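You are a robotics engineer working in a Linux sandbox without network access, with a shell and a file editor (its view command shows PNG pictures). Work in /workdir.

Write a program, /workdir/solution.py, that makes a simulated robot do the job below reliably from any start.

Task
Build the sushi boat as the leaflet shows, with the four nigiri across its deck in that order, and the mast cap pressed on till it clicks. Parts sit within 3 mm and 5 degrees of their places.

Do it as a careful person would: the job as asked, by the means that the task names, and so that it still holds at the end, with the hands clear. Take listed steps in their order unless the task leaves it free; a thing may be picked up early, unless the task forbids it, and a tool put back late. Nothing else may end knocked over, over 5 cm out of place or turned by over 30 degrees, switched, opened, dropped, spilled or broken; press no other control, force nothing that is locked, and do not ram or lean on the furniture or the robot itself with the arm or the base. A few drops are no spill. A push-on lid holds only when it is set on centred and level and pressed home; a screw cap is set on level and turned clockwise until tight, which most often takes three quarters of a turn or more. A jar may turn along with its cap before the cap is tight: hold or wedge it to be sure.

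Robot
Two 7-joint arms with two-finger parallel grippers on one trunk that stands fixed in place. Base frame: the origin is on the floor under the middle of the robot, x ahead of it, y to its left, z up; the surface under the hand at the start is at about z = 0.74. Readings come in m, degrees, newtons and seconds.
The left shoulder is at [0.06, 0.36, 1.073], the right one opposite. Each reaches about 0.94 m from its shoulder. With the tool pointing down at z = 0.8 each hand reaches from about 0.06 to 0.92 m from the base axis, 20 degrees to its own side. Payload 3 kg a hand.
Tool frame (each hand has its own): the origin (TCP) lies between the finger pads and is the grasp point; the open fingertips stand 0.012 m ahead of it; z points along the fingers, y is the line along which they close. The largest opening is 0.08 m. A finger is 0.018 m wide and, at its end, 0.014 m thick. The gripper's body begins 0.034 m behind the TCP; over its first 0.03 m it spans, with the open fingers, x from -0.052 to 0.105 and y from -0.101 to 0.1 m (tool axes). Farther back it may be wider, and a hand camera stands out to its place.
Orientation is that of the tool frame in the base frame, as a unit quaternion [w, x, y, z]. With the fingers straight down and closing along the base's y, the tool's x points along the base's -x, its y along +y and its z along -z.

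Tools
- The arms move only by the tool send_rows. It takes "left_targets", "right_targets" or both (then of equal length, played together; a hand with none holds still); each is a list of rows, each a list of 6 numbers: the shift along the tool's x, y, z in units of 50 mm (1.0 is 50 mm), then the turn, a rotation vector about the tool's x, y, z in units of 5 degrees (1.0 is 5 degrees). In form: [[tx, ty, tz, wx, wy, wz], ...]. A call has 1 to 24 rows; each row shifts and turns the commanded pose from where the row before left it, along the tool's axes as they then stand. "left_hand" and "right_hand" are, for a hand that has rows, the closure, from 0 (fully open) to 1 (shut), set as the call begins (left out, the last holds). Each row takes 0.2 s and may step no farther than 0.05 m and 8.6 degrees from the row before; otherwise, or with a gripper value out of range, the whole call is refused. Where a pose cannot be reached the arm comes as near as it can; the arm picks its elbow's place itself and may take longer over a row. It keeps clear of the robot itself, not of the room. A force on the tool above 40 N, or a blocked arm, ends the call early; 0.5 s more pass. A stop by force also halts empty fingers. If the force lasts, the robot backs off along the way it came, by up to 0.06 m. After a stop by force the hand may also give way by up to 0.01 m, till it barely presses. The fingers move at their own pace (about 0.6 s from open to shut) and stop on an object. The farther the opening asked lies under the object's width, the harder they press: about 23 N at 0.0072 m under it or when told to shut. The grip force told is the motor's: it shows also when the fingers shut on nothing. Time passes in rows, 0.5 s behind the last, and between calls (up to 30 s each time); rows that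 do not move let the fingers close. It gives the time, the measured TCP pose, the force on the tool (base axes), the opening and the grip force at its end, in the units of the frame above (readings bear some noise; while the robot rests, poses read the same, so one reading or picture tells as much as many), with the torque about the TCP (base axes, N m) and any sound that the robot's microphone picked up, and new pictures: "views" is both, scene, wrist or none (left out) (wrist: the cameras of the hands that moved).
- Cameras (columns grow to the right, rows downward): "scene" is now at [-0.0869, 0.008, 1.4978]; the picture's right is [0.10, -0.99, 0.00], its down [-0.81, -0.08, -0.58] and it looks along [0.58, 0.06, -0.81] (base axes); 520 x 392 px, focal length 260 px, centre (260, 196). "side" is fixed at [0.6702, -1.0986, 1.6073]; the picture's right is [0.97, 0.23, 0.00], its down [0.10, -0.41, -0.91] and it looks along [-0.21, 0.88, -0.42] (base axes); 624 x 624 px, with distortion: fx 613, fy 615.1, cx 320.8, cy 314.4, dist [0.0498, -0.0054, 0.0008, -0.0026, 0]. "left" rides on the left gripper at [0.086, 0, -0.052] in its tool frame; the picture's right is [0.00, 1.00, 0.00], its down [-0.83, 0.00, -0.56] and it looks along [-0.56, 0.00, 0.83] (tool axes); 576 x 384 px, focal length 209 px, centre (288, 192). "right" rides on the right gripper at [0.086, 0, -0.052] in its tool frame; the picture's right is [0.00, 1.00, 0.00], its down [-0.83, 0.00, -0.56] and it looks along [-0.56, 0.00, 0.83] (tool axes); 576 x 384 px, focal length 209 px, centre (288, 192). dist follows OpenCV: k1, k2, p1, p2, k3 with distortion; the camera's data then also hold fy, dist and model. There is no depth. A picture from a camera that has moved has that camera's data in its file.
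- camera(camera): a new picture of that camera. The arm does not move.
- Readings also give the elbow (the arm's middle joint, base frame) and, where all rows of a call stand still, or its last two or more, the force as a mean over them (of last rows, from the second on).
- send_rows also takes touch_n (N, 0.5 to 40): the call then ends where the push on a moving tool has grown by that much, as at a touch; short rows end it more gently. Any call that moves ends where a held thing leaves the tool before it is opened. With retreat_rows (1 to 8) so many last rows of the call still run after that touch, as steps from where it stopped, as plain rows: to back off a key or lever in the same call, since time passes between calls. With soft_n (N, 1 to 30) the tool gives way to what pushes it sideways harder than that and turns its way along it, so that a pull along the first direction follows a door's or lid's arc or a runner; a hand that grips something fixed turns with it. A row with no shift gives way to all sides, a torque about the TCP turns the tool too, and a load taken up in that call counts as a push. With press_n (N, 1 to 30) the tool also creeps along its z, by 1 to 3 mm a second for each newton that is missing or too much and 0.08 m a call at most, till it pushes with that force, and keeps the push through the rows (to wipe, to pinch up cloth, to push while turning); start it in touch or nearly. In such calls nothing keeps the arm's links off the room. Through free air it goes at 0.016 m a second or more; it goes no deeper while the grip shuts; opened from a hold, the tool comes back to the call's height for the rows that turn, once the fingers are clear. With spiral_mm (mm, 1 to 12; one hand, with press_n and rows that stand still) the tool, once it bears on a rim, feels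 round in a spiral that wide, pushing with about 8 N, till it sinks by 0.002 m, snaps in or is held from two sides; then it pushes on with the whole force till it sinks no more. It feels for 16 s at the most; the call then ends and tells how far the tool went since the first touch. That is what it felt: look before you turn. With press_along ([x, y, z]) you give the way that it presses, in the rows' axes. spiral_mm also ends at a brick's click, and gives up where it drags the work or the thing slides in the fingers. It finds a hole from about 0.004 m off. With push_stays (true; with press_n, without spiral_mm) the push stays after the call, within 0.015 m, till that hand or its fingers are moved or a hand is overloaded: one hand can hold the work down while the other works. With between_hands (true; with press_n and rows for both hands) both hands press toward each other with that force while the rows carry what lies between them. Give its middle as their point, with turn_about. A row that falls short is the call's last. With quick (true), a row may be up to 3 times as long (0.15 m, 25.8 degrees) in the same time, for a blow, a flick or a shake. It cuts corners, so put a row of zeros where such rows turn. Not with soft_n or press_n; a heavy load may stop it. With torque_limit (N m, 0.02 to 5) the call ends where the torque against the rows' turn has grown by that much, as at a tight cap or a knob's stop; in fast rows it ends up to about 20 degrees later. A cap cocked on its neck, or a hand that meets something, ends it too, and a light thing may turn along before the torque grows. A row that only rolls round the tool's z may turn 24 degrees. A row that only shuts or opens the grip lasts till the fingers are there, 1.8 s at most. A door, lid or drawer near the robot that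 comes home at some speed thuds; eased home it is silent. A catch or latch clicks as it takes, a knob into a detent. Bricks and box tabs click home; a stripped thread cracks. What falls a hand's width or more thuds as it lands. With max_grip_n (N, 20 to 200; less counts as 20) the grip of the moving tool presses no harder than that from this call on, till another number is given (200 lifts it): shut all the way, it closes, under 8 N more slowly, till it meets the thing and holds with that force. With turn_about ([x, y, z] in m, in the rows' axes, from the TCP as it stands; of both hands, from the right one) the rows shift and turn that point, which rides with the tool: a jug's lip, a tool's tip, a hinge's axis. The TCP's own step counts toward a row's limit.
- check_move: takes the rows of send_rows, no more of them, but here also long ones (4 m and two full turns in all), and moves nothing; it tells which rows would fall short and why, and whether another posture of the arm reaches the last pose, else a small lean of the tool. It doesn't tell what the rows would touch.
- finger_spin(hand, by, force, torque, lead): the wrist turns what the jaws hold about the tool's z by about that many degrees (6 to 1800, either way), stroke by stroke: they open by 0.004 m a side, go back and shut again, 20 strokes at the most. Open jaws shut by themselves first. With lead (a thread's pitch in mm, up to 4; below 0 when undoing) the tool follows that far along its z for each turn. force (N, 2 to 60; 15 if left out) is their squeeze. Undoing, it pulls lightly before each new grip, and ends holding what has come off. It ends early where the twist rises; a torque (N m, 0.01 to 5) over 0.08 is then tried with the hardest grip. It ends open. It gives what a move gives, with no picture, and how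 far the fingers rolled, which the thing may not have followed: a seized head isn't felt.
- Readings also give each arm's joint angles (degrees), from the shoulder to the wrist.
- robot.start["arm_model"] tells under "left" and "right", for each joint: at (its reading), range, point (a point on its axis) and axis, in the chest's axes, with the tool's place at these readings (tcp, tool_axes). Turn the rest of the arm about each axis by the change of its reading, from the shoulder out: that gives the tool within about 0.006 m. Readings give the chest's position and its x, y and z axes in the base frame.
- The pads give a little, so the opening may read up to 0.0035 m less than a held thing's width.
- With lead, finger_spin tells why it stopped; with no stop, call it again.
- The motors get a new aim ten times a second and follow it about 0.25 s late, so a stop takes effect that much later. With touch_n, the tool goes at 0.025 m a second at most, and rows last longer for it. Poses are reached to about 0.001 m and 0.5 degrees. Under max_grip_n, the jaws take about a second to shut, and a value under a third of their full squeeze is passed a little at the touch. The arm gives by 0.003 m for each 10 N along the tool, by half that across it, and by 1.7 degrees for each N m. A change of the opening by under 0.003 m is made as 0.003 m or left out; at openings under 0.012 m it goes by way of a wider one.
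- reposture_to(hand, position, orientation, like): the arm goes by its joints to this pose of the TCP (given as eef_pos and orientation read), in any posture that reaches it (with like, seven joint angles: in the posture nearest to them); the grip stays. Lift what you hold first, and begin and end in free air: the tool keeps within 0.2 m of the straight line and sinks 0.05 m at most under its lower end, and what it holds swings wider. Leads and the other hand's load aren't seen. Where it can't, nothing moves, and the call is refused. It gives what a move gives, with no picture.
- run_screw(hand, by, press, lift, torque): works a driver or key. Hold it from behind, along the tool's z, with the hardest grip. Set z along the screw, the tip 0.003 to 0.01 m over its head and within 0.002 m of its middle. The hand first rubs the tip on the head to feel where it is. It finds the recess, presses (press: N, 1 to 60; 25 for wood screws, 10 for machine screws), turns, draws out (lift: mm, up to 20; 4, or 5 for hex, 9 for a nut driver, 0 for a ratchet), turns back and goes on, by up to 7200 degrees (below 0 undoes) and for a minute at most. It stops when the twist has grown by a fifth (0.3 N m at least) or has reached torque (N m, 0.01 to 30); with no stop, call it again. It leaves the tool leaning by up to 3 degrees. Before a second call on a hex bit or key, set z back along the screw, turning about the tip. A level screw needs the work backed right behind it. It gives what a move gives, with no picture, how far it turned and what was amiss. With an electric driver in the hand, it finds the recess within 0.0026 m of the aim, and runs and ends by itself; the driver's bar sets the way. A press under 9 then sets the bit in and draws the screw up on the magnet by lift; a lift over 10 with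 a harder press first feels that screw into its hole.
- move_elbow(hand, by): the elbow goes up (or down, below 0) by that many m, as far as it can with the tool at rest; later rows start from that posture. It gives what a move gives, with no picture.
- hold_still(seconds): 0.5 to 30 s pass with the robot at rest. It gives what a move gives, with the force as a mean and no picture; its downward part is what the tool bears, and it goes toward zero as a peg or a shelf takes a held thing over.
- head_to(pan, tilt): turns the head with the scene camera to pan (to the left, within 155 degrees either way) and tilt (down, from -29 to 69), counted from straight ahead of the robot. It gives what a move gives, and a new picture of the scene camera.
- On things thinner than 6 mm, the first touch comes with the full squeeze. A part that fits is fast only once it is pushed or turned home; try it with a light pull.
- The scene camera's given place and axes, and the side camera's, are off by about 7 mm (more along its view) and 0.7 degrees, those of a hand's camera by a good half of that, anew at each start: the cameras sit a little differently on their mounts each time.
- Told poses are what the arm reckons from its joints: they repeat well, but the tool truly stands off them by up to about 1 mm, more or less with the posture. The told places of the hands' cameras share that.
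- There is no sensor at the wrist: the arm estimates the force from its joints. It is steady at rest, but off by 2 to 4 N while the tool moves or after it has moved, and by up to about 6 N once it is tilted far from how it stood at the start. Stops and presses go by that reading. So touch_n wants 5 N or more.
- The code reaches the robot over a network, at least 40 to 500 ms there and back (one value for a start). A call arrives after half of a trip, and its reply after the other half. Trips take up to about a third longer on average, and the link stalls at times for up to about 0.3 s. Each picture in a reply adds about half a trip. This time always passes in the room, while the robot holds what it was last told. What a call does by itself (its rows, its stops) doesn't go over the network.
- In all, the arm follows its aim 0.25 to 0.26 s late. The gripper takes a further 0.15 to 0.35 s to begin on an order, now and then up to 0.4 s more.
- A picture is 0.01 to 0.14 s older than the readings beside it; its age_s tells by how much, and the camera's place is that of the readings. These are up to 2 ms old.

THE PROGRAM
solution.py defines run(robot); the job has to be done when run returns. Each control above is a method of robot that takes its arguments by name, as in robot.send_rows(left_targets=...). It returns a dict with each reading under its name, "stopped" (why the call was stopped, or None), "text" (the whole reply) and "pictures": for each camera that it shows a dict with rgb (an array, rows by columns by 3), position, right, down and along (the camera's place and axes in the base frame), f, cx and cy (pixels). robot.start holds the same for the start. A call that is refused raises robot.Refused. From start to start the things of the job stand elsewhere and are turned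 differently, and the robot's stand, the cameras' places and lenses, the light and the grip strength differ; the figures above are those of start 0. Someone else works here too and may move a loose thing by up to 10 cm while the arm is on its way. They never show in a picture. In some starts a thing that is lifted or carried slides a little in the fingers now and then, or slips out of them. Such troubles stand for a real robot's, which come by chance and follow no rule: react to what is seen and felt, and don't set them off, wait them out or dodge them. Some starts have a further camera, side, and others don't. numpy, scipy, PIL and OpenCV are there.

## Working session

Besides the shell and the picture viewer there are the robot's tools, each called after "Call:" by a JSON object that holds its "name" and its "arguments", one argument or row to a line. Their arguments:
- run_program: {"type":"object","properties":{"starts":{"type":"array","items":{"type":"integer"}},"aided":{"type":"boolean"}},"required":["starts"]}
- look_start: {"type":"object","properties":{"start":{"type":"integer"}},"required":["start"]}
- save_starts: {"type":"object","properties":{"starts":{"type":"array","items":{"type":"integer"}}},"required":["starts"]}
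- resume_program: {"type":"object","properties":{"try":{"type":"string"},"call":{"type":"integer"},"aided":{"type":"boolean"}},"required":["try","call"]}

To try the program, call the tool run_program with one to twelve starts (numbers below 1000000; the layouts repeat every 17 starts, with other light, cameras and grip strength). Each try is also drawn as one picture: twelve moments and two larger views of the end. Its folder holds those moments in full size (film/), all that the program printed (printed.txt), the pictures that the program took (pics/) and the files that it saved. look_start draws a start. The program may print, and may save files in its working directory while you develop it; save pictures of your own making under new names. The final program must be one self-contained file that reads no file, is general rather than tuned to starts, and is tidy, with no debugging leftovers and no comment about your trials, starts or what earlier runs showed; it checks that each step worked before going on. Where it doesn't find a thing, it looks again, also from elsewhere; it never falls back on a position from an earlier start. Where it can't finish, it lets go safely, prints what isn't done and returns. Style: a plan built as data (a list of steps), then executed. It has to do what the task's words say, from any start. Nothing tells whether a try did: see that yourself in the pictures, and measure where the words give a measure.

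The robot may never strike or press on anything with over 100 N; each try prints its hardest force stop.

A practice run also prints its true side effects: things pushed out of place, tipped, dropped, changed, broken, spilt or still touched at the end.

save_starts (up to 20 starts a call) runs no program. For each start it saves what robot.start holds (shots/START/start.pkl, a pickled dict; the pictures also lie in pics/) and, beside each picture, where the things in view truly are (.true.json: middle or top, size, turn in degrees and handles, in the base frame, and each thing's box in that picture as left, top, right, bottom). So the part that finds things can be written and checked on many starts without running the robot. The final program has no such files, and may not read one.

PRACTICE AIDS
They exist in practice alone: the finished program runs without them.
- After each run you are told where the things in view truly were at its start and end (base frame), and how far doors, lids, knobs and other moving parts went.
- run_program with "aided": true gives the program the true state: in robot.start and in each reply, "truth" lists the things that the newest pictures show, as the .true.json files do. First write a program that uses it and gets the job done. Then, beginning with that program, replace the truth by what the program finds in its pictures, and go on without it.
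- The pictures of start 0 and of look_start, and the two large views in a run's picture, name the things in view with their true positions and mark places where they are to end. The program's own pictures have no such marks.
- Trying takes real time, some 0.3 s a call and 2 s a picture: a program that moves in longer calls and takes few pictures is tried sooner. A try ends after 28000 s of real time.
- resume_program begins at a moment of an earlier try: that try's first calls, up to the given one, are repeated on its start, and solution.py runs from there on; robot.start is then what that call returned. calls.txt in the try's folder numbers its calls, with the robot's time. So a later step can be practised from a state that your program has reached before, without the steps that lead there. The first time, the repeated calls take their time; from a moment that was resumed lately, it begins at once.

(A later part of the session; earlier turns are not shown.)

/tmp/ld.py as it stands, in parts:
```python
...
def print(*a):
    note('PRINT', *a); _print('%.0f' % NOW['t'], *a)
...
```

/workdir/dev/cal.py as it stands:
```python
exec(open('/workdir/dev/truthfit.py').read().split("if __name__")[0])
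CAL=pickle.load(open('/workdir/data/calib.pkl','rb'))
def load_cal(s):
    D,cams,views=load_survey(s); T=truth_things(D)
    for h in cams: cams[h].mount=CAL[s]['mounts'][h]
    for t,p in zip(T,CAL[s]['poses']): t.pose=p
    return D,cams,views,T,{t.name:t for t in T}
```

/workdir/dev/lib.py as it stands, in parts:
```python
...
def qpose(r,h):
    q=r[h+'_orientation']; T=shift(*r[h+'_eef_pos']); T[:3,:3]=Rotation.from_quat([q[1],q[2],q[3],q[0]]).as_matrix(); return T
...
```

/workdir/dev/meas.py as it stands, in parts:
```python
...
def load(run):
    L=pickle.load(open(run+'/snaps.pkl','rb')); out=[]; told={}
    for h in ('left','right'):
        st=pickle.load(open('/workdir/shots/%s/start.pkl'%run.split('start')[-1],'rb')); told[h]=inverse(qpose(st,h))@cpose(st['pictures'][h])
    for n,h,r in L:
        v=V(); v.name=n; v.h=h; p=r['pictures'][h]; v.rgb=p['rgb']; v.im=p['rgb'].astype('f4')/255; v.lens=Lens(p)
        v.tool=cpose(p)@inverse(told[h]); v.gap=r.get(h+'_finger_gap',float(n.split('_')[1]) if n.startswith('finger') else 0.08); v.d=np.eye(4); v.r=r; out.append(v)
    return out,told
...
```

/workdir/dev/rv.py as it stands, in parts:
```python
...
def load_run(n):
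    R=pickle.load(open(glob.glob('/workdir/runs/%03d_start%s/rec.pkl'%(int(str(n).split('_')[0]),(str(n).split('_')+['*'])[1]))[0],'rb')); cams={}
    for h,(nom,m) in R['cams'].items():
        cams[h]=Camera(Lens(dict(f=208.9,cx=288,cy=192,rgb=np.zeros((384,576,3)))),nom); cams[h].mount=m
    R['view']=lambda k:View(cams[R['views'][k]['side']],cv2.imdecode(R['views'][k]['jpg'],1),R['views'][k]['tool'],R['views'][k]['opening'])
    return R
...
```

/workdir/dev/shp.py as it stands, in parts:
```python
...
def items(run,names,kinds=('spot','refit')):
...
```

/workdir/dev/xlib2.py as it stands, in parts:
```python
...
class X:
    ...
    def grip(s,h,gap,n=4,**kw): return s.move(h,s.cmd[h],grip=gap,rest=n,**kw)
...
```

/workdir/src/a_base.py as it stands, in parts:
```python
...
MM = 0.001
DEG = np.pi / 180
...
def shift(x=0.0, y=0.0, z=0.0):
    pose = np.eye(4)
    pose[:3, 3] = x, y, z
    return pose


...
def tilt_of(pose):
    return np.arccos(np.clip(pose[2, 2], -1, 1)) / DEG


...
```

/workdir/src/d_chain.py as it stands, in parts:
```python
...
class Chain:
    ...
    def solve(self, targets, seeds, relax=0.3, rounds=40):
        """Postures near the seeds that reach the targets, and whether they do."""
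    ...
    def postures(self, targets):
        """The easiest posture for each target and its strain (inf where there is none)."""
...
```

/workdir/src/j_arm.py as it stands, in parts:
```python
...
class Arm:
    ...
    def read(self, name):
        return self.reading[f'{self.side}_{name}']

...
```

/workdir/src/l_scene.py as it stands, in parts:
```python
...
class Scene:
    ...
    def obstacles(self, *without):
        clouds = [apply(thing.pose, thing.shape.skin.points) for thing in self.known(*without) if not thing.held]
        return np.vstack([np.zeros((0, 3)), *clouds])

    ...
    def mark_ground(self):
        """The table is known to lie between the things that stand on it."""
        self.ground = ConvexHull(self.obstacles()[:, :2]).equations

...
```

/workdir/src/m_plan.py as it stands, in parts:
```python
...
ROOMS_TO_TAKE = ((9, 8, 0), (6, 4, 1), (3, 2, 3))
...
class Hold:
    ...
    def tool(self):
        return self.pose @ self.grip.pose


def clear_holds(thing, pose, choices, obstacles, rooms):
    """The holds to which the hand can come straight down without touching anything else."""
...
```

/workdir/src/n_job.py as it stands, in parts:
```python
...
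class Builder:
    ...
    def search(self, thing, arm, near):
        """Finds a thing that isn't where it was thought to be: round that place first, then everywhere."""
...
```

```bash
cd /workdir && sed -n 209,228p runs/037_start58/log.txt | cut -c1-170; cat dev/rv.py; sed -n 1,84p src/g_fit.py; cat src/d_chain.py
```

```text
 921.3 APPROACH mast right cost0.0 w8 open26 lean0 [0.0 0.0 158.0] call 477
 947.5  #109 mast  0.75>0.77  [0.4 -0.1 -0.0 0.0 -0.0 0.5] err[-0.3 -0.5 0.6] yaw0.5 tilt0/0
 947.5   shows True v145 0.77 col0.119
 947.5   shows True v145 0.71 col0.146
 947.5 GRASP mast
 956.2   shows True v146 0.70 col0.081
 967.0  #110 mast held 0.83 err[-0.8 -1.0 0.8] yaw0.5 tilt0/0
 967.0   gap8.1 force27.7 in hand [-0.8 0.3 0.3 -0.0 0.0 0.0]
 967.0 INSERT mast call 498
 978.6  #111 mast held 0.83 err[0.2 -0.2 -0.3] yaw0.0 tilt0/0
 978.6  #112 hull  0.79>0.86  [0.3 -0.6 0.1 0.0 0.2 -0.0] err[-0.4 -0.6 0.1] yaw0.1 tilt0/0
 983.1  #113 mast held 0.82 err[0.2 -1.3 0.7] yaw0.1 tilt0/0
 983.1  #114 hull  0.88>0.88  [0.0 -0.0 0.2 0.0 0.3 -0.0] err[-0.3 -0.6 0.2] yaw0.1 tilt0/0
 989.4  #115 mast held 0.74 err[-0.1 -0.3 0.6] yaw0.2 tilt0/0
 989.4  #116 hull  0.89>0.89  [0.0 0.0 0.2 0.0 0.3 0.0] err[-0.3 -0.6 0.2] yaw0.1 tilt0/0
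 989.4   lined up [-0.8 0.2 0.1 -0.0 0.2 0.0] err[0.0 -0.4 0.7] yaw0.2 tilt0/0
 999.2   touch [0.3 0.3 9.4] F [-0.5 0.0 -1.0] [-0.1 -0.4 -1.6]
1000.2 TRUTH boat cabin moved [53.0 -9.0 -1.0]
1000.2 TRUTH cabin roof moved [136.0 54.0 -93.0]
1000.2  #117 mast held 0.75 err[0.5 -0.9 -0.3] yaw0.1 tilt1/0
"""show recorded fits: rv.py RUN rec... ; draws the result on the views"""
exec(open('/workdir/dev/lib.py').read()); DBG=[]
def load_run(n):
    R=pickle.load(open(glob.glob('/workdir/runs/%03d_start%s/rec.pkl'%(int(str(n).split('_')[0]),(str(n).split('_')+['*'])[1]))[0],'rb')); cams={}
    for h,(nom,m) in R['cams'].items():
        cams[h]=Camera(Lens(dict(f=208.9,cx=288,cy=192,rgb=np.zeros((384,576,3)))),nom); cams[h].mount=m
    R['view']=lambda k:View(cams[R['views'][k]['side']],cv2.imdecode(R['views'][k]['jpg'],1),R['views'][k]['tool'],R['views'][k]['opening'])
    return R
K=make_things()
def restore(R,i):
    r=R['rec'][i]; S=Scene(); S.things=K
    for n,(p,h) in r['state'].items(): S[n].pose,S[n].held=p,h
    return r,S,[R['view'](k) for k in r['views']]
if __name__=='__main__':
    R=load_run(sys.argv[1]); ims=[]
    for a in sys.argv[2:]:
        if a[0]=='v':
            im=np.ascontiguousarray(R['view'](int(a[1:])).rgb[::-1,::-1,::-1]); ims.append(cv2.resize(im,None,fx=1.35,fy=1.35)); continue
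        r,S,V=restore(R,int(a.rstrip('+'))); t=S[r['name']]
        if r['result'][0] is not None: t.pose=r['result'][0]
        for v in (V if a[-1]=='+' else V[-1:]):
            im=draw([v],[t] if t.pose is not None else [],None,1,1.35,S.known()); cv2.putText(im,a+' '+t.name,(30,20),0,.6,(0,255,255),2); ims.append(im)
    while len(ims)%2: ims.append(ims[0]*0)
    cv2.imwrite('/workdir/v/d.png',np.vstack([np.hstack(ims[i:i+2]) for i in range(0,len(ims),2)]))


# ---------------------------------------------------------------- fitting poses
# The rows of a slack are the ways in which a pose may be off: in mm along, then in degrees about, the axes of its frame.

FIT_UNITS = np.repeat([MM, DEG], 3)
FREE = np.diag([5, 5, 4, 8, 8, 8])
LEVEL = np.diag([8, 8, 0.5, 0.2, 0.2, 8])
FLAT = np.diag([8, 8, 0.002, 0.002, 0.002, 8])
UPRIGHT = np.diag([2, 2, 0.3, 0.02, 0.02, 3])
SEATED = np.diag([2, 2, 2, 1, 1, 3])
IN_SOCKET = np.diag([1, 1, 0.4, 0.3, 0.3, 0.5])
JUST_GRIPPED = np.diag([0.1, 0.5, 0.03, 0.03, 0.03, 0.1])
STEADY = np.diag([0.2] * 6)
BETWEEN_PADS = np.diag([4, 0.2, 4, 0.3, 5, 0.3])
HANGING = np.diag([0.05, 0.05, 0.3, 0.1, 3, 0.1])
MOUNT_SLACK = np.diag([3, 3, 7, 0.3, 0.3, 0.3])


def stiffness_of(*slacks):
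    return block_diag(*(np.linalg.inv(slack.T @ slack) for slack in slacks))


def nudged(thing, step):
    """The thing's pose after a shift and a turn about its pivot."""
    return shift(*thing.pivot) @ from_vector(step * FIT_UNITS) @ shift(*-thing.pivot) @ thing.pose


class Trace:
    """Edge points of a thing in a picture, and how fast they move across their edges with its pose or the camera's."""

    def __init__(self, thing, view, index):
        frame, edges = view.frame(thing), thing.shape.edges
        pose = frame @ thing.pose
        points = apply(pose, edges.points[index])
        self.image, self.numbers = view.image, edges.numbers[index]
        self.span = 3 * MM * view.lens.focal / np.median(points[:, 2])
        self.pixels, self.normals = edge_normals(points, edges.tangents[index] @ pose[:3, :3].T, view.lens)
        slopes = pixel_slopes(points, self.normals, view.lens)
        twists = np.cross(points - apply(frame, thing.pivot), slopes)
        self.by_thing = np.c_[slopes @ frame[:3, :3], twists @ frame[:3, :3]] * FIT_UNITS
        self.by_camera = -np.c_[slopes, np.cross(points, slopes)] * FIT_UNITS

    def contrasts(self, reach):
        return contrasts(self.image, self.pixels, self.normals, reach, self.span)

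    def match(self, reach):
        """Offsets to the edges in the picture, and how far each can be trusted."""
        offsets, contrast = likeliest_edges(self.contrasts(reach + 0.5), reach)
        weights = np.minimum(1, contrast / max(0.12, 0.05 * reach)) ** 2 / (1 + (offsets / (0.3 * reach)) ** 2) ** 2
        return offsets, weights * np.where(crowded(self.pixels, self.normals, self.numbers), 0.1, 1)


def traces(thing, views, scene):
    shown = [(view, view.edges_of(thing, scene)) for view in views]
    return [Trace(thing, view, index) for view, index in shown if len(index) > 3]


def scan(thing, slack, views, scene, reach=24):
    """Moves a thing to where, within its slack, its edges meet the most contrast."""
    found, random = traces(thing, views, scene), np.random.default_rng(0)
    if not found:
        return
    keep = random.permutation(sum(len(trace.pixels) for trace in found))[:800]
    slopes = np.vstack([trace.by_thing for trace in found])[keep]
    profiles = np.vstack([trace.contrasts(reach) for trace in found])[keep]
    profiles = profiles / (profiles + 0.15)
    profiles[:, [0, -1]] = profiles.mean()
    steps, stiffness = np.zeros((1, 6)), stiffness_of(slack)
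    for scale, blur in ((1, 3), (0.5, 2.5), (0.3, 2), (0.2, 1.5), (0.1, 1), (0.05, 1)):
        steps = np.vstack([steps, random.choice(steps, 1200) + random.normal(size=(1200, len(slack))) @ slack * scale])
        places = np.clip(np.rint(2 * (steps @ slopes.T + reach)), 0, 4 * reach).astype(int)
        scores = gaussian_filter1d(profiles, blur, axis=1)[np.arange(len(keep)), places].mean(axis=1)
        steps = steps[np.argsort(0.002 * (steps @ stiffness * steps).sum(axis=1) - scores)[:20]]
    thing.pose = nudged(thing, steps[0])


def adjust(slacks, views, scene, reaches=(3, 3, 2, 2, 1.5, 1.5), cameras=()):
    """Moves things, each with its slack, and cameras on their mounts, till the edges fall on those in the pictures."""
    movers = [*slacks, *cameras]
    stiffness = stiffness_of(*slacks.values(), *[MOUNT_SLACK] * len(cameras))
    moved = np.zeros((len(movers), 6))
    for number, reach in enumerate(reaches):
        if number % 4 == 0:


# ---------------------------------------------------------------- kinematics

class Chain:
    """Forward and inverse kinematics of one arm, for many postures at once."""

    def __init__(self, model, chest):
        self.zero = np.array(model['at']) * DEG
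        self.low, self.high = np.array(model['range']).T * DEG
        self.points = apply(chest, model['point'])
        self.axes = unit(np.array(model['axis']) @ chest[:3, :3].T)
        self.tool = chest @ from_axes(model['tcp'], model['tool_axes'])
        self.cross = np.array([np.cross(np.eye(3), axis) for axis in self.axes])
        self.shunned = []  # postures that the robot has refused

    def forward(self, joints):
        """Tool poses, and the points and axes of the joints."""
        angles = np.atleast_2d(joints) - self.zero
        count = len(angles)
        frame = np.tile(np.eye(4), (count, 1, 1))
        step = frame.copy()
        points, axes = np.empty((count, 7, 3)), np.empty((count, 7, 3))
        sines, versines = np.sin(angles), 1 - np.cos(angles)
        for j, (point, axis, cross) in enumerate(zip(self.points, self.axes, self.cross)):
            points[:, j] = frame[:, :3, :3] @ point + frame[:, :3, 3]
            axes[:, j] = frame[:, :3, :3] @ axis
            step[:, :3, :3] = (np.eye(3) + sines[:, j, None, None] * cross
                               + versines[:, j, None, None] * (cross @ cross))
            step[:, :3, 3] = point - step[:, :3, :3] @ point
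            frame = frame @ step
        return frame @ self.tool, points, axes

    def solve(self, targets, seeds, relax=0.3, rounds=40):
        """Postures near the seeds that reach the targets, and whether they do."""
        joints = np.array(seeds, float)
        for i in range(rounds + 1):
            tools, points, axes = self.forward(joints)
            twist = Rotation.from_matrix(targets[:, :3, :3] @ tools[:, :3, :3].transpose(0, 2, 1))
            error = np.c_[targets[:, :3, 3] - tools[:, :3, 3], 0.3 * twist.as_rotvec()]
            if i == rounds:
                break
            levers = np.cross(axes, tools[:, None, :3, 3] - points)
            jacobian = np.concatenate([levers, 0.3 * axes], axis=2).transpose(0, 2, 1)
            wish = -relax * self.strain_slope(joints) * (i < rounds - 10)
            error = error - (jacobian @ wish[..., None])[..., 0]
            square = jacobian @ jacobian.transpose(0, 2, 1) + 2e-4 * np.eye(6)
            step = wish + (jacobian.transpose(0, 2, 1) @ np.linalg.solve(square, error[..., None]))[..., 0]
            step /= np.maximum(1, np.abs(step).max(axis=1, keepdims=True) / 0.35)
            joints = np.clip(joints + step, self.low + 4 * DEG, self.high - 4 * DEG)
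        return joints, np.linalg.norm(error, axis=1) < 0.5 * MM

    def excess(self, joints):
        """How far each joint is inside the last part of its range (signed)."""
        margin = np.array([30, 20, 30, 25, 30, 25, 30]) * DEG
        low = self.low + margin + np.array([0, 0, 0, 20, 0, 20, 0]) * DEG
        return joints - np.clip(joints, low, self.high - margin)

    def strain_slope(self, joints):
        slope = self.excess(joints)
        slope[:, 2] += 0.4 * joints[:, 2]
        return slope

    def strain(self, joints):
        """A cost that is low with the elbow up and all joints well inside their ranges."""
        shun = sum(np.exp(-((joints - posture) ** 2).sum(axis=1)) for posture in self.shunned)
        return 6 * (self.excess(joints) ** 2).sum(axis=1) + 0.4 * joints[:, 2] ** 2 + 0.1 * joints[:, 4] ** 2 + shun

    def postures(self, targets):
        """The easiest posture for each target and its strain (inf where there is none)."""
        targets = np.array(targets)
        reach = targets[:, :3, 3] - self.points[0]
        bearing = np.arctan2(reach[:, 1], reach[:, 0]) * self.axes[0, 2]
        postures, strains = np.zeros((len(targets), 7)), np.full(len(targets), np.inf)
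        for twist in (0, -1, 1):
            index = np.flatnonzero(strains > 4)
            if len(index):
                seeds = np.tile(np.array([-40 * twist, 20, 40 * twist, 115, 70 * twist, 50, 0]) * DEG, (3, len(index), 1))
                seeds[..., 0] += bearing[index]
                seeds[..., 6] = np.array([[-150], [-45], [60]]) * DEG
                joints, reached = self.solve(np.tile(targets[index], (3, 1, 1)), seeds.reshape(-1, 7))
                for k, posture, strain in zip(np.tile(index, 3)[reached], joints[reached], self.strain(joints[reached])):
                    if strain < strains[k]:
                        postures[k], strains[k] = posture, strain
        return postures, strains
```

View /workdir/runs/037_start58/film.png

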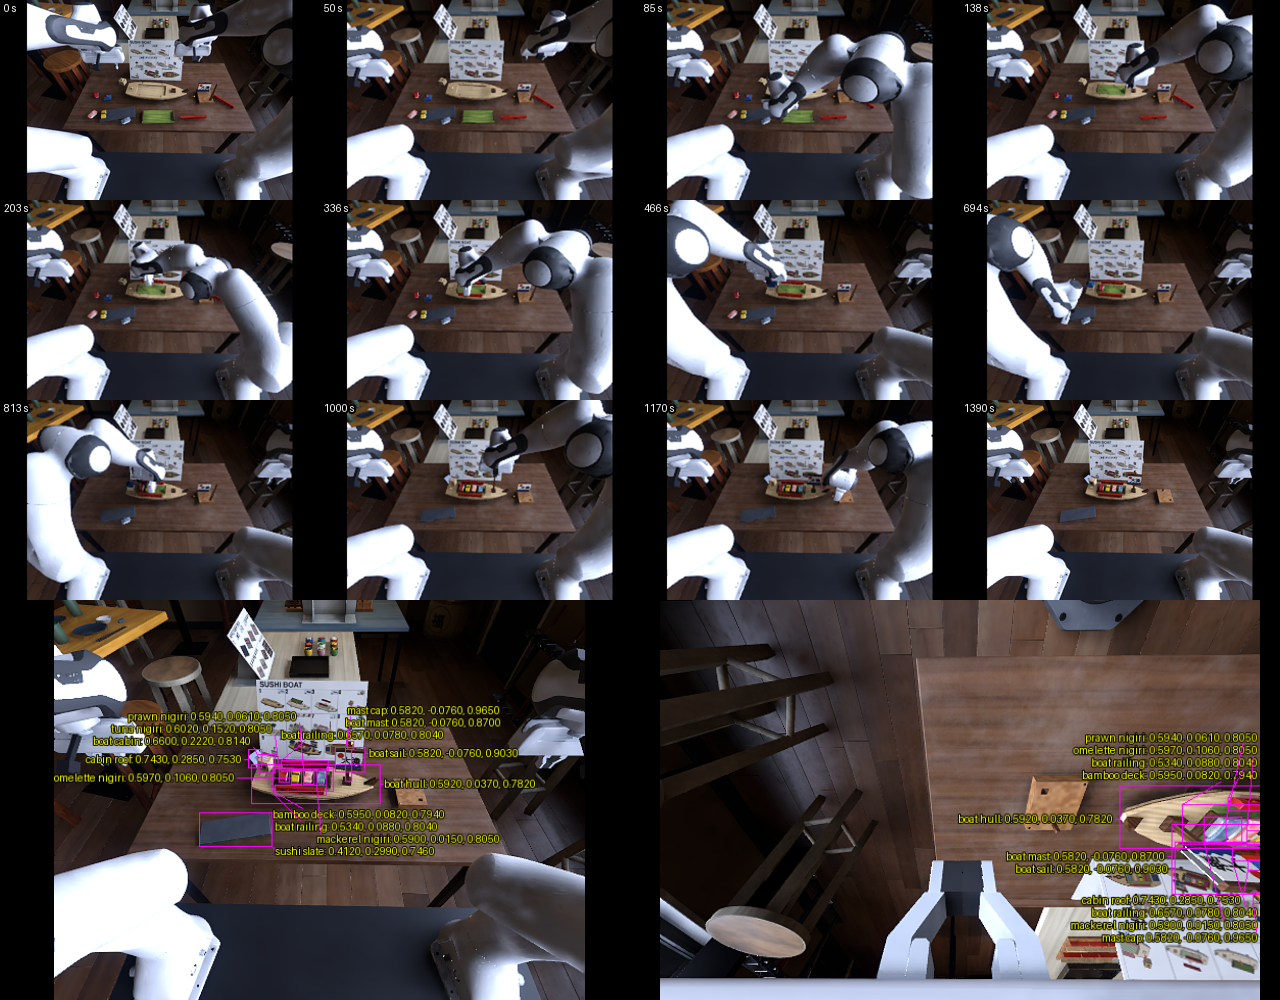

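```bash
cd /workdir && grep "APPROACH omelette" runs/037_start64/log.txt | cut -c1-90; sed -n 411,424p runs/037_start64/calls.txt | tr '\n' ';'; cat dev/t8.py; cat dev/lib.py | head -30; grep -h REFUSED runs/03[0-7]*/log.txt | cut -c8-90 | sort | uniq -c
```

```text
 893.3 APPROACH omelette right cost4.7 w60 open72 lean35 [6.6 0.0 20.9] call 411
 924.8 APPROACH omelette right cost7.8 w60 open72 lean35 [6.6 0.0 20.9] call 433
 941.6 APPROACH omelette right cost12.6 w60 open72 lean35 [6.6 0.0 20.9] call 449
 954.6 APPROACH omelette right cost20.2 w60 open72 lean35 [6.6 0.0 20.9] call 463
 967.1 APPROACH omelette right cost30.8 w60 open72 lean35 [6.6 0.0 20.9] call 477
 977.9 APPROACH omelette right cost44.6 w60 open72 lean35 [6.6 0.0 20.9] call 490
 990.0 APPROACH omelette right cost61.3 w60 open72 lean35 [6.6 0.0 20.9] call 503
1002.3 APPROACH omelette right cost81.0 w60 open72 lean35 [6.6 0.0 20.9] call 516
1014.9 APPROACH omelette right cost102.1 w60 open72 lean35 [6.6 0.0 20.9] call 529
1027.2 APPROACH omelette right cost127.6 w60 open72 lean35 [6.6 0.0 20.9] call 542
1039.7 APPROACH omelette right cost156.2 w60 open72 lean35 [6.6 0.0 20.9] call 555
1052.1 APPROACH omelette right cost187.8 w60 open72 lean35 [6.6 0.0 20.9] call 568
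1065.3 APPROACH omelette right cost222.4 w60 open72 lean35 [6.6 0.0 20.9] call 581
1077.5 APPROACH omelette right cost259.9 w60 open72 lean35 [6.6 0.0 20.9] call 594
411 893.3 s send_rows;412 900.2 s send_rows;413 902.7 s reposture_to;414 904.1 s send_rows;415 907.2 s reposture_to;416 909.2 s reposture_to;417 911.2 s reposture_to;418 913.1 s send_rows;419 914.6 s reposture_to;420 915.9 s reposture_to;421 917.7 s send_rows;422 919.2 s reposture_to;423 921.9 s send_rows;424 924.8 s send_rows;exec(open('/workdir/dev/cal.py').read())
def symerr(t,P,n):
    best=min(np.linalg.norm(to_vector(inverse(t.pose)@P@turn('z',360*k/n))[3:])/DEG for k in range(n))
    return np.linalg.norm(apply(P,t.shape.middle)-t.middle)/MM,best
DBG=[]
for s in (map(int,sys.argv[1:]) if sys.argv[1:] else STARTS):
    _,ccal,_,T,N=load_cal(s); D,cams,views=load_survey(s); t0=time.time(); line_=f'{s:2d}'; log=[]
    for h in cams:
        p=D['start']['pictures'][h]; views.append(View(cams[h],p['rgb'],camera_pose(p)@inverse(cams[h].nominal),0.08))
    K=make_things(); known=lambda:[t for t in K.values() if t.pose is not None]
    def loc(n,lifts=(0,)):
        DBG.clear(); K[n].pose=find(K[n],views,known(),lifts,UP,np.inf)
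        tr=[t for t in T if t.name[:5]==n.replace('other ','')[:5]]
        for _,q,tot,most,sup in DBG: log.append((s,n,min(symerr(t,q,K[n].folds)[0] for t in tr),tot,most,sup,q is K[n].pose))
    loc('hull')
    K['hull'].pose=levelled(K['hull']); adjust({K['hull']:FLAT},views,known(),(14,12,12,10,10,8,8,6,6,4,4,3,3,2),list(cams.values()))
    big=['slate','deck','railing','other railing','roof','cabin']
    for n in ['leaflet']+big: loc(n)
    big=[n for n in big if K[n].pose is not None]
    for n in big: K[n].pose=levelled(K[n])
    adjust({K[n]:FLAT for n in ['hull']+big if K[n].pose is not None},views,known(),(8,8,6,6,5,5,4,4,3,3,2,2,1.5,1.5),list(cams.values()))
    for n in NIGIRI: loc(n,(0,12))
    loc('sail',[26])
    if K['sail'].pose is not None:
        tr=[K['stand'].at(K['sail'].pose@sp@inverse(SAIL_ON_STAND)) for sp in K['sail'].spins]
        sup=[fit(t,LEVEL,views,known()) for t in tr]; K['stand'].pose=tr[np.argmax(sup)].pose; line_+=' st %.2f/%.2f'%(max(sup),min(sup))
        K['mast'].pose=K['stand'].pose@MAST_IN_STAND; K['sail'].pose=K['stand'].pose@SAIL_ON_STAND
    loc('cap',(0,12))
    for n,th in K.items():
        if th.pose is None: line_+=' '+n+' NONE!'; continue
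        t=min((t for t in T if t.name[:5]==n.replace('other ','')[:5]),key=lambda t:np.linalg.norm(t.middle-th.middle))
        d,a=symerr(t,th.pose,th.folds)
        if t.tilt and n!='cap': a=abs(tilt_of(th.pose)-t.tilt)
        if d>2.5 or a>4: line_+=f' {n[:4]} {d:.0f}/{a:.0f}'+('!' if d>8 or a>15 else ' ')
    line_+=' cams '+' '.join('%.1f/%.2f'%(apart(cams[h].mount,ccal[h].mount)[0]/MM,apart(cams[h].mount,ccal[h].mount)[1]) for h in cams)
    print(line_,'%.0fs'%(time.time()-t0),flush=True); pickle.dump(log,open(f'/tmp/log{s}.pkl','wb'))
    pickle.dump(dict(poses={n:t.pose for n,t in K.items()},mounts={h:c.mount for h,c in cams.items()}),open(f'/workdir/data/found{s}.pk','wb'))
"""dev helpers: load the sources and the survey data"""
import sys,pickle,time,glob,os
FILES=sorted(glob.glob('/workdir/src/*.py'))
for f in FILES: exec(compile(open(f).read(),f,'exec'))
np.set_printoptions(precision=2,suppress=True,linewidth=200)
STARTS=sorted(int(os.path.basename(f)[1:-4]) for f in glob.glob('/workdir/data/s*.pkl'))
def qpose(r,h):
    q=r[h+'_orientation']; T=shift(*r[h+'_eef_pos']); T[:3,:3]=Rotation.from_quat([q[1],q[2],q[3],q[0]]).as_matrix(); return T
def load_survey(s):
    D=pickle.load(open(f'/workdir/data/s{s}.pkl','rb')); st=D['start']
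    cams={h:Camera(Lens(st['pictures'][h]),inverse(qpose(st,h))@camera_pose(st['pictures'][h])) for h in ('left','right')}
    views=[View(cams[h],p['rgb'],camera_pose(p)@inverse(cams[h].nominal),o) for h,p,o in D['log']]
    return D,cams,views
def draw(views,things,out,cols=3,scale=1.0,scene=None,focus=None,size=(300,300)):
    ims=[]
    for i,v in enumerate(views):
        im=cv2.resize((255*(v.rgb[...,::-1]/255.)**0.8).astype('u1'),None,fx=scale,fy=scale,interpolation=cv2.INTER_CUBIC)
        n=0
        for t in things:
            ix=v.edges_of(t,scene if scene is not None else things)
            if len(ix)<4: continue
            px=v.lens.project(apply(v.frame(t)@t.pose,t.shape.edges.points[ix])); w=Trace(t,v,ix).match(3)[1]
            if t is focus: n=len(ix)
            for p,ww in zip(px,w): cv2.circle(im,tuple(np.round(((p+.5)*scale-.5)*8).astype(int)),5,(0,255,0) if ww>0.08 else (255,0,255),-1,cv2.LINE_AA,3)
        if focus is not None:
            if not n: continue
            c=v.lens.project(apply(v.frame(focus),focus.middle))*scale; im=cv2.getRectSubPix(im,size,(round(c[0])+.5,round(c[1])+.5))
        im=np.ascontiguousarray(im[::-1,::-1]); cv2.putText(im,str(i),(5,20),0,0.6,(0,255,255),2); ims.append(im)
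    while len(ims)%cols: ims.append(ims[0]*0)
    im=np.vstack([np.hstack(ims[i:i+cols]) for i in range(0,len(ims),cols)])
    186 REFUSED reposture_to it found no way there; nothing moved
```

```bash
cd /workdir && cat dev/p2.py | head -40; cat > dev/q11.py <<'EOF'
exec(open('/workdir/dev/rv.py').read().split("if __name__")[0])
class Rb: pass
def fake_arms(R):
    rb=Rb(); st=dict(R['start']); st['pictures']={}
    for h,(nom,m) in R['cams'].items():
        P=qpose(st,h)@nom
        st['pictures'][h]=dict(f=208.9,cx=288,cy=192,rgb=np.zeros((384,576,3)),position=P[:3,3],right=P[:3,0],down=P[:3,1],along=P[:3,2])
    rb.start=st; return [Arm(rb,h) for h in ('left','right')]
def end_scene(R):
    S=Scene(); S.things=K
    for n,(p,h) in R['end'].items(): S[n].pose,S[n].held=p,h
    S.mark_ground(); return S
if __name__=='__main__':
    R=load_run('37_64'); arms=fake_arms(R); S=end_scene(R); t=S['omelette']; print(t.pose, tilt_of(t.pose))
    print(R['start']['arm_model']['left']['range']); print(arms[0].chain.points)
    obs=S.obstacles(t)
    clear=list(clear_holds(t,t.pose,t.grips,obs,ROOMS_TO_TAKE)); print(len(clear))
    for h in clear:
        s=''
        for a in arms:
            p,st=a.chain.postures([h.tool]); hi,ok=a.chain.solve(shift(z=.08)@h.tool[None],p,rounds=20); s+=' | %.1f %s j4up %.0f %s'%(st[0],np.round(p[0]/DEG),hi[0,3]/DEG,ok[0])
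        print(h.grip.final,'%.0f'%(h.grip.width/MM),'%.1f'%h.cost,h.tool[:3,2],s)
EOF
export OMP_NUM_THREADS=1 OPENBLAS_NUM_THREADS=1; python dev/q11.py
```

```text
exec(open('/workdir/dev/p1.py').read().split("if __name__")[0])
rng=np.random.default_rng(int(sys.argv[1]))
CASES=[('railing',turn('x',90)),('railing',turn('x',-90)),('cabin',turn('y',90)),('cabin',turn('y',180)),('cabin',turn('y',153.4)),('roof',turn('y',139)),('tuna',turn('y',180)),('sail',turn('x',90)),('mast',turn('y',88))]
for s in map(int,sys.argv[1:]):
  out=f'{s:2d} '
  for name,rest in CASES:
    S,arms=setup(s); t0=time.time()
    for n,b,seat in SEATS:
        t=S[n]; goal=S[b].pose@seat
        if n!=name: t.pose=goal; continue
        t.allow_falls(); spots=S.free_spots(t,t.middle); out+=n[:4]+'%.0f:'%tilt_of(rest)
        ob=S.obstacles(t); m0=t.middle
        while True:
            f=rng.uniform(0,1); p=turn('z',rng.uniform(0,360))@rest; p=shift(*(m0*(1-f)+goal[:3,3]*f+rng.normal(size=3)*.05-apply(p,t.shape.middle)))@p; p=raised(p,TABLE-t.shape.lowest(p))
            if not t.shape.contains(apply(inverse(p),ob),0.008).any() and not any(o.shape.contains(apply(inverse(o.pose)@p,t.shape.corners),0).any() for o in S.known(t)): break
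        t.pose=p; gap=cKDTree(ob).query(apply(p,t.shape.skin.points))[0].min()/MM
        for k in range(4):
            c,a,l=choose(S,t,goal,arms)
            if not a: out+='NONE! x%.2f gap%.0f takes%d'%(t.middle[0],gap,len(holds(t,t.pose,t.grips,arms,ob,ROOMS_TO_TAKE))); break
            out+=f'{a.arm.side[0]}{c:.0f}({lean(a)},{lean(l)})'
            if l.onward: out+='H%.2f'%l.pose[2,3]; break
            if not l.parking: break
            t.pose=levelled(t.at(l.pose)); out+='>'
        out+=' %.0fs | '%(time.time()-t0); break
  print(out,flush=True)
[[-0.   -0.03 -1.    0.3 ]
 [-0.    1.   -0.03  0.28]
 [ 1.    0.   -0.    0.75]
 [ 0.    0.    0.    1.  ]] 90.06139494912632
[[-164.0, 164.0], [-99.0, 99.0], [-164.0, 164.0], [6.0, 174.0], [-164.0, 164.0], [-33.0, 179.0], [-209.0, 119.0]]
[[0.06 0.36 1.07]
 [0.06 0.36 1.07]
 [0.05 0.36 1.39]
 [0.13 0.35 1.39]
 [0.49 0.33 1.23]
 [0.49 0.33 1.23]
 [0.58 0.32 1.13]]
13
True 60 3.9 [ 0.57  0.02 -0.82]  | inf [0. 0. 0. 0. 0. 0. 0.] j4up 10 False | 0.1 [ 88.  49. -13.  98. -46.  35. -64.] j4up 101 True
True 60 4.5 [ 0.71  0.02 -0.71]  | inf [0. 0. 0. 0. 0. 0. 0.] j4up 10 False | 0.1 [ 91.  51. -15.  96. -56.  41. -53.] j4up 101 True
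True 60 3.9 [ 0.57  0.02 -0.82]  | inf [0. 0. 0. 0. 0. 0. 0.] j4up 10 False | 0.3 [109.  57. -37. 100. -11.  27.  96.] j4up 104 True
False 60 0.0 [ 0.  0. -1.]  | 1.2 [ 25.  18.  12. 159. 127.  -5.  91.] j4up 156 True | 0.0 [  73.   48.   -2.   95.    3.   37. -112.] j4up 97 True
False 60 0.2 [ 0.26  0.01 -0.97]  | 1.8 [   1.   13.   12.  164. -152.   13.  -14.] j4up 170 False | 0.0 [ 79.  47.  -7.  98. -18.  32. -92.] j4up 101 True
False 60 0.5 [ 0.42  0.01 -0.91]  | 2.5 [  16.   10.    4.  170. -157.   25.   -2.] j4up 170 False | 0.0 [ 84.  48. -11.  99. -32.  32. -77.] j4up 102 True
False 60 0.9 [ 0.57  0.02 -0.82]  | inf [0. 0. 0. 0. 0. 0. 0.] j4up 10 False | 0.1 [ 88.  49. -13.  98. -46.  35. -63.] j4up 102 True
False 60 1.5 [ 0.71  0.02 -0.71]  | inf [0. 0. 0. 0. 0. 0. 0.] j4up 10 False | 0.1 [ 91.  51. -15.  96. -56.  41. -53.] j4up 101 True
False 60 1.9 [ 0.57  0.02 -0.82]  | inf [0. 0. 0. 0. 0. 0. 0.] j4up 10 False | 0.3 [109.  56. -37. 101. -11.  27.  97.] j4up 104 True
False 60 0.5 [ 0.42  0.01 -0.91]  | 2.5 [  28.   10.   -6.  169. -158.   24. -178.] j4up 170 False | 0.1 [ 96.  50. -23. 100. -14.  28.  92.] j4up 103 True
False 60 0.2 [ 0.26  0.01 -0.97]  | 2.0 [ 95.  26. -46. 164. 153.  13. -98.] j4up 167 True | 0.0 [ 77.  47.  -5.  98. -21.  32.  90.] j4up 101 True
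False 60 0.0 [ 0.  0. -1.]  | 2.5 [  21.   20.   -9.  154. -153.   -7. -193.] j4up 155 False | 0.0 [72. 48. -0. 95.  1. 37. 69.] j4up 97 True
False 60 2.9 [-0.57 -0.01 -0.82]  | 0.2 [ 18.  15.  -2. 159.  16.  40.   2.] j4up 162 True | 0.0 [62. 59.  2. 74. 31. 68. 45.] j4up 78 True
```

```bash
cd /workdir && export OMP_NUM_THREADS=1 OPENBLAS_NUM_THREADS=1; python - <<'EOF'
import sys,resource
sys.argv=['x','5']
exec(open('dev/t8.py').read())
print('peak MB',resource.getrusage(resource.RUSAGE_SELF).ru_maxrss/1024)
EOF
dmesg 2>/dev/null | tail -3; cat /sys/fs/cgroup/memory.events 2>/dev/null; uptime
```

```text
 5 st 0.79/0.08 leaf 6/0  cap 0/6  cams 0.2/0.03 0.3/0.05 46s
peak MB 477.87109375
 14:11:56 up 19:48,  0 users,  load average: 0.57, 0.16, 1.04
```

```bash
cd /workdir && ls runs/037_start64/film | head -20; ls shots | head -20; python - <<'EOF'
import cv2,json,glob,numpy as np
fs=sorted(glob.glob('shots/*/pics/*side.png'))+['start0/pics/000_side.png']
print(len(fs))
ims=[]
for f in fs[:3]:
    j=json.load(open(f[:-4]+'.json')); print(f,np.round(j['position'],2))
    im=cv2.imread(f); P=np.array(j['position']); Rm=np.array([j['right'],j['down'],j['along']])
    def pr(p):
        q=Rm@(np.array(p)-P); return (int(j['cx']+j['f']*q[0]/q[2]),int(j['cy']+j['f']*q[1]/q[2]))
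    for z in (0.8,1.07,1.3):
        for x in (0,0.1,0.2):
            cv2.circle(im,pr((x,0,z)),3,(0,0,255),-1)
    ims.append(im)
cv2.imwrite('v/d.png',np.hstack(ims))
EOF
```

```text
00_0s.png
01_37s.png
02_79s.png
03_128s.png
04_181s.png
05_255s.png
06_316s.png
07_451s.png
08_663s.png
09_818s.png
10_960s.png
11_1097s.png
0
1
10
11
12
13
14
15
16
2
3
4
5
6
7
8
9
18
shots/0/pics/000_side.png [ 0.67 -1.1   1.61]
shots/1/pics/000_side.png [ 1.23 -0.93  1.67]
shots/10/pics/000_side.png [ 1.42 -0.05  2.33]
```

View /workdir/v/d.png

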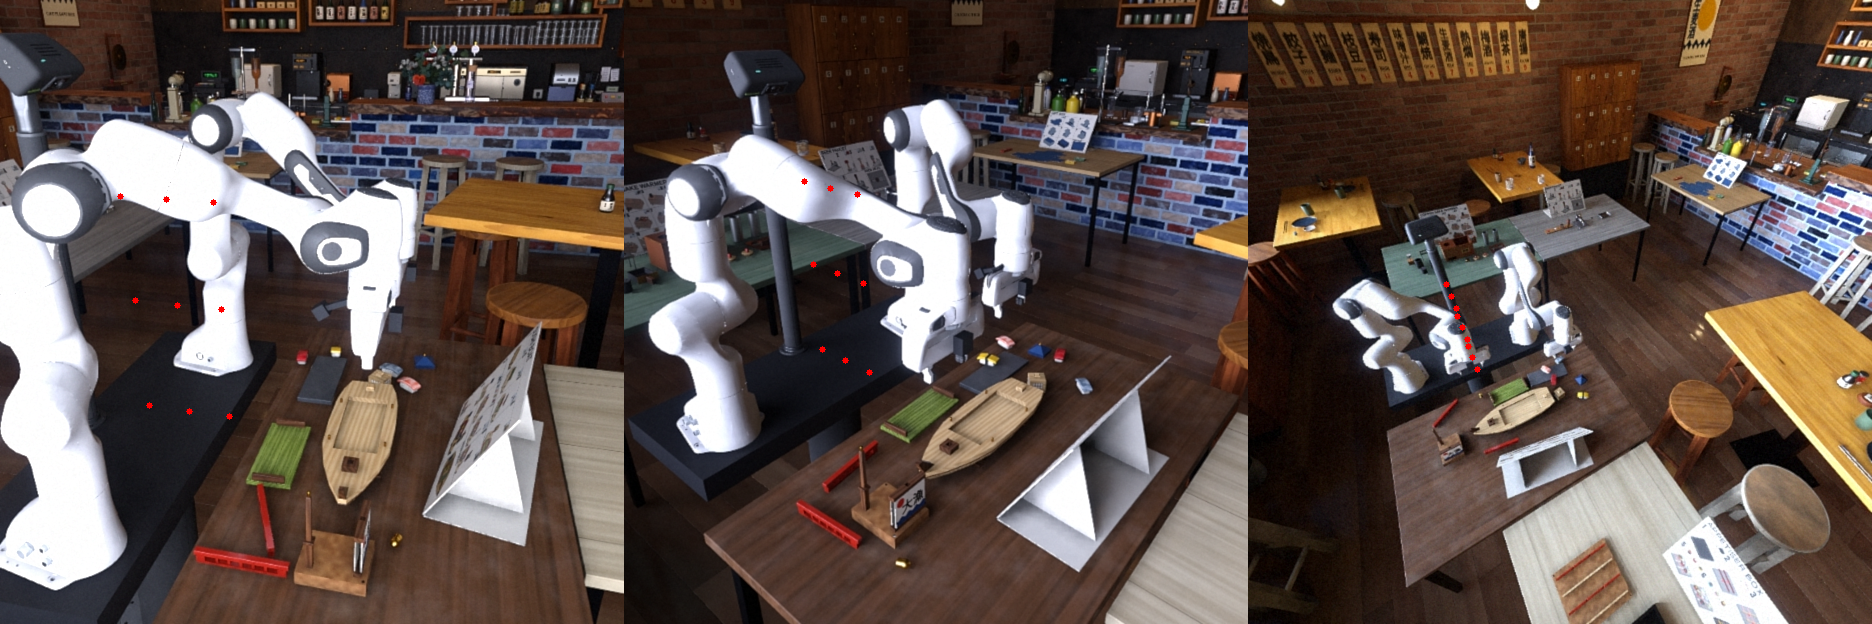

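```bash
cd /workdir && grep -h "moved:" runs/0[23]*/printed.txt | awk '{print $3}' | sort | uniq -c | tr '\n' ' '; python - <<'EOF'
import re,glob,collections,numpy as np
D=collections.defaultdict(list); G=collections.defaultdict(list)
for f in glob.glob('runs/03[0-7]*/log.txt'):
    last=None
    for l in open(f):
        m=re.search(r'#(\d+) ([a-z ]+) held ([\d.]+)(.*)',l)
        if m:
            s=re.search(r'SLID ([\d.]+)',l); D[m[2]].append((float(s[1]) if s else float(m[3]),f[5:16],m[1]))
        m=re.search(r'APPROACH ([a-z ]+) (left|right) \S+ w(\d+)',l)
        if m: last=(m[1],int(m[3]))
        m=re.search(r'gap([\d.]+) force',l)
        if m: G[last].append(float(m[1]))
for n,v in D.items():
    v.sort(); print(n,len(v),'median',v[len(v)//2][0],v[:4])
for k,v in G.items(): print(k,min(v),max(v),end='; ')
EOF
cat src/f_view.py | sed -n 1,114p
```

```text
      6 cabin       5 cap       2 deck       2 mackerel       3 mast       3 omelette       1 other       4 prawn      20 railing       3 roof       3 sail deck 105 median 0.64 [(0.44, '030_start38', '22'), (0.45, '030_start43', '22'), (0.45, '030_start45', '16'), (0.48, '037_start64', '20')]
railing 106 median 0.89 [(0.53, '030_start37', '29'), (0.54, '030_start37', '33'), (0.54, '030_start38', '27'), (0.55, '030_start38', '33')]
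other railing 85 median 0.92 [(0.58, '030_start46', '44'), (0.68, '037_start59', '44'), (0.7, '035_start7/', '49'), (0.71, '037_start58', '38')]
cabin 94 median 0.84 [(0.59, '034_start1/', '64'), (0.59, '034_start1/', '66'), (0.61, '034_start1/', '70'), (0.65, '034_start1/', '68')]
roof 101 median 0.73 [(0.0, '035_start7/', '75'), (0.02, '037_start57', '59'), (0.02, '037_start57', '61'), (0.02, '037_start57', '62')]
tuna 70 median 0.72 [(0.0, '030_start37', '75'), (0.0, '037_start61', '81'), (0.28, '030_start38', '73'), (0.36, '030_start36', '75')]
omelette 66 median 0.79 [(0.43, '030_start45', '83'), (0.45, '030_start45', '85'), (0.46, '030_start45', '81'), (0.51, '030_start36', '83')]
prawn 66 median 0.74 [(0.25, '034_start1/', '115'), (0.28, '034_start1/', '117'), (0.31, '037_start66', '95'), (0.32, '037_start66', '93')]
mackerel 64 median 0.66 [(0.21, '037_start52', '112'), (0.21, '037_start52', '114'), (0.34, '037_start52', '110'), (0.35, '030_start38', '109')]
mast 80 median 0.8 [(0.46, '035_start7/', '141'), (0.5, '034_start1/', '138'), (0.5, '035_start7/', '140'), (0.56, '034_start1/', '134')]
sail 77 median 0.85 [(0.36, '034_start1/', '157'), (0.47, '034_start3/', '147'), (0.53, '035_start7/', '155'), (0.55, '034_start3/', '148')]
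cap 97 median 0.33 [(0.11, '035_start7/', '177'), (0.18, '030_start37', '146'), (0.18, '037_start55', '149'), (0.21, '037_start55', '146')]
('deck', 8) 7.7 7.9; ('railing', 12) 11.0 12.0; ('other railing', 12) 11.1 12.2; ('cabin', 44) 43.9 44.2; ('roof', 54) 53.0 53.8; ('tuna', 60) 55.9 59.4; ('omelette', 60) 57.6 59.5; ('prawn', 60) 54.8 60.0; ('mackerel', 60) 57.6 59.7; ('mast', 8) 7.2 8.1; ('sail', 14) 13.4 13.9; ('cap', 18) 16.9 17.6; ('tuna', 27) 26.8 26.8; ('mackerel', 27) 26.2 26.8; ('railing', 25) 24.0 24.6; ('omelette', 27) 26.3 26.4; ('sail', 8) 8.4 8.4; ('cap', 27) 17.3 26.7; ('prawn', 27) 26.2 26.2; 

# ---------------------------------------------------------------- pictures

@dataclass(eq=False)
class Thing:
    """Its pose is in the base frame or, while it is held, in the frame of the tool."""
    name: str
    shape: Shape
    pose: np.ndarray = None
    held: bool = False
    folds: int = 1      # it is the same after so many equal turns about z
    rests: tuple = ()   # the ways it can lie, the proper one first; none for a thing that is never tilted
    falls: tuple = ()   # further ways in which it can lie after a fall
    grips: tuple = ()
    soft: bool = False
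    hangs: bool = False  # so far below the fingers that the least swing counts
    sharpness: float = 0.33  # the least share of its edges that show in a picture
    misses: Counter = field(default_factory=Counter)  # how often an arm has failed with a grip

    @property
    def middle(self):
        return apply(self.pose, self.shape.middle)

    @property
    def pivot(self):
        return np.zeros(3) if self.held else self.middle

    @property
    def stands(self):
        """Whether it is upright, as it can be only in a hole or on a peg."""
        return self.hangs and tilt_of(self.pose) < 10

    @cached_property
    def spins(self):
        return np.array([turn('z', 360 * k / self.folds) for k in range(self.folds)])

    def at(self, pose):
        return replace(self, pose=pose)

    def allow_falls(self):
        self.rests, self.falls = [*self.rests[:1], *self.falls, *self.rests[1:]], ()


class Camera:
    """A hand's camera: where it is said to sit on the tool, and where it has been found to sit."""

    def __init__(self, lens, nominal):
        self.lens, self.nominal, self.mount = lens, nominal, nominal

    def viewpoint(self, target, distance, bearing, elevation):
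        """The tool's pose that makes the camera look at the target from this direction (degrees)."""
        tool = turn('z', bearing) @ turn('y', elevation - 56) @ POINT_DOWN
        camera = tool @ self.mount
        return shift(*(target - distance * camera[:3, 2] - camera[:3, 3])) @ tool


class View:
    def __init__(self, camera, rgb, tool, opening):
        self.camera, self.lens, self.rgb, self.tool = camera, camera.lens, rgb, tool
        self.image = rgb.astype(np.float32) / 255
        self.hand = Thing('hand', hand_shape(round(opening / MM) - 1, 3, whole=False), shift(z=MM), held=True)

    @property
    def pose(self):
        return self.tool @ self.camera.mount

    def frame(self, thing):
        """What takes the frame that the thing's pose is given in to the camera's frame."""
        return inverse(self.camera.mount if thing.held else self.pose)

    def unhidden(self, points, others):
        """Which of these points in the camera's frame are in the picture, with nothing before them."""
        seen = self.lens.covers(points)
        for other in [self.hand, *others]:
            back = inverse(self.frame(other) @ other.pose)
            seen[seen] = ~other.shape.hides(apply(back, points[seen]), back[:3, 3])
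        return seen

    def edges_of(self, thing, scene):
        """Indices of the thing's edge points that show here."""
        pose, edges = self.frame(thing) @ thing.pose, thing.shape.edges
        index = np.flatnonzero(edges.facing(inverse(pose)[:3, 3]))
        others = [other for other in scene if other.name != thing.name]
        return index[self.unhidden(apply(pose, edges.points[index]), [thing, *others])]

    def outline(self, thing, solid):
        """The pixels that a solid of a thing covers, as a polygon."""
        corners = apply(self.frame(thing) @ thing.pose, solid.corners)
        ahead, behind = corners[corners[:, 2] > 0.01], corners[corners[:, 2] <= 0.01]
        cuts = [a + (b - a) * (a[2] - 0.01) / (a[2] - b[2]) for a in ahead for b in behind]
        pixels = self.lens.project(np.vstack([ahead, *cuts])) if len(ahead) else [(-9, -9)]
        return cv2.convexHull(np.round(pixels).astype(np.int32))

    def evidence(self, materials, scene):
        """How far each pixel speaks for each material; known things account for the pixels that they cover."""
        codes = self.rgb // 4 @ np.array([64 * 64, 64, 1])
        maps = np.array([odds(material, 'table')[codes] for material in materials])
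        for layer in [maps[k] for k in np.flatnonzero(materials == 'rice')]:
            glare = cv2.morphologyEx((layer > 0).astype(np.uint8), cv2.MORPH_OPEN, np.ones((37, 37), np.uint8))
            layer[(cv2.dilate(glare, np.ones((37, 37), np.uint8)) > 0) & (layer > 0)] = -0.2
        covers = {}
        for thing in [self.hand, *scene]:
            for solid in thing.shape.solids:
                cover = covers.setdefault(solid.colour, np.zeros(codes.shape, np.uint8))
                cv2.fillConvexPoly(cover, self.outline(thing, solid), 1)
        for colour, cover in covers.items():
            inside = np.nonzero(cv2.dilate(cover, np.ones((3, 3), np.uint8)))
            for material, layer in zip(materials, maps):
                beyond = odds(material, colour)[codes[inside]] if colour else 0
                beyond, least = (1.4 * beyond - 0.4, -1) if colour == 'slate' else (2 * beyond - 1, 0)
                layer[inside] = np.maximum(np.minimum(layer[inside], beyond), least)
        maps[:, [0, -1]] = maps[:, :, [0, -1]] = 0
        return maps
```

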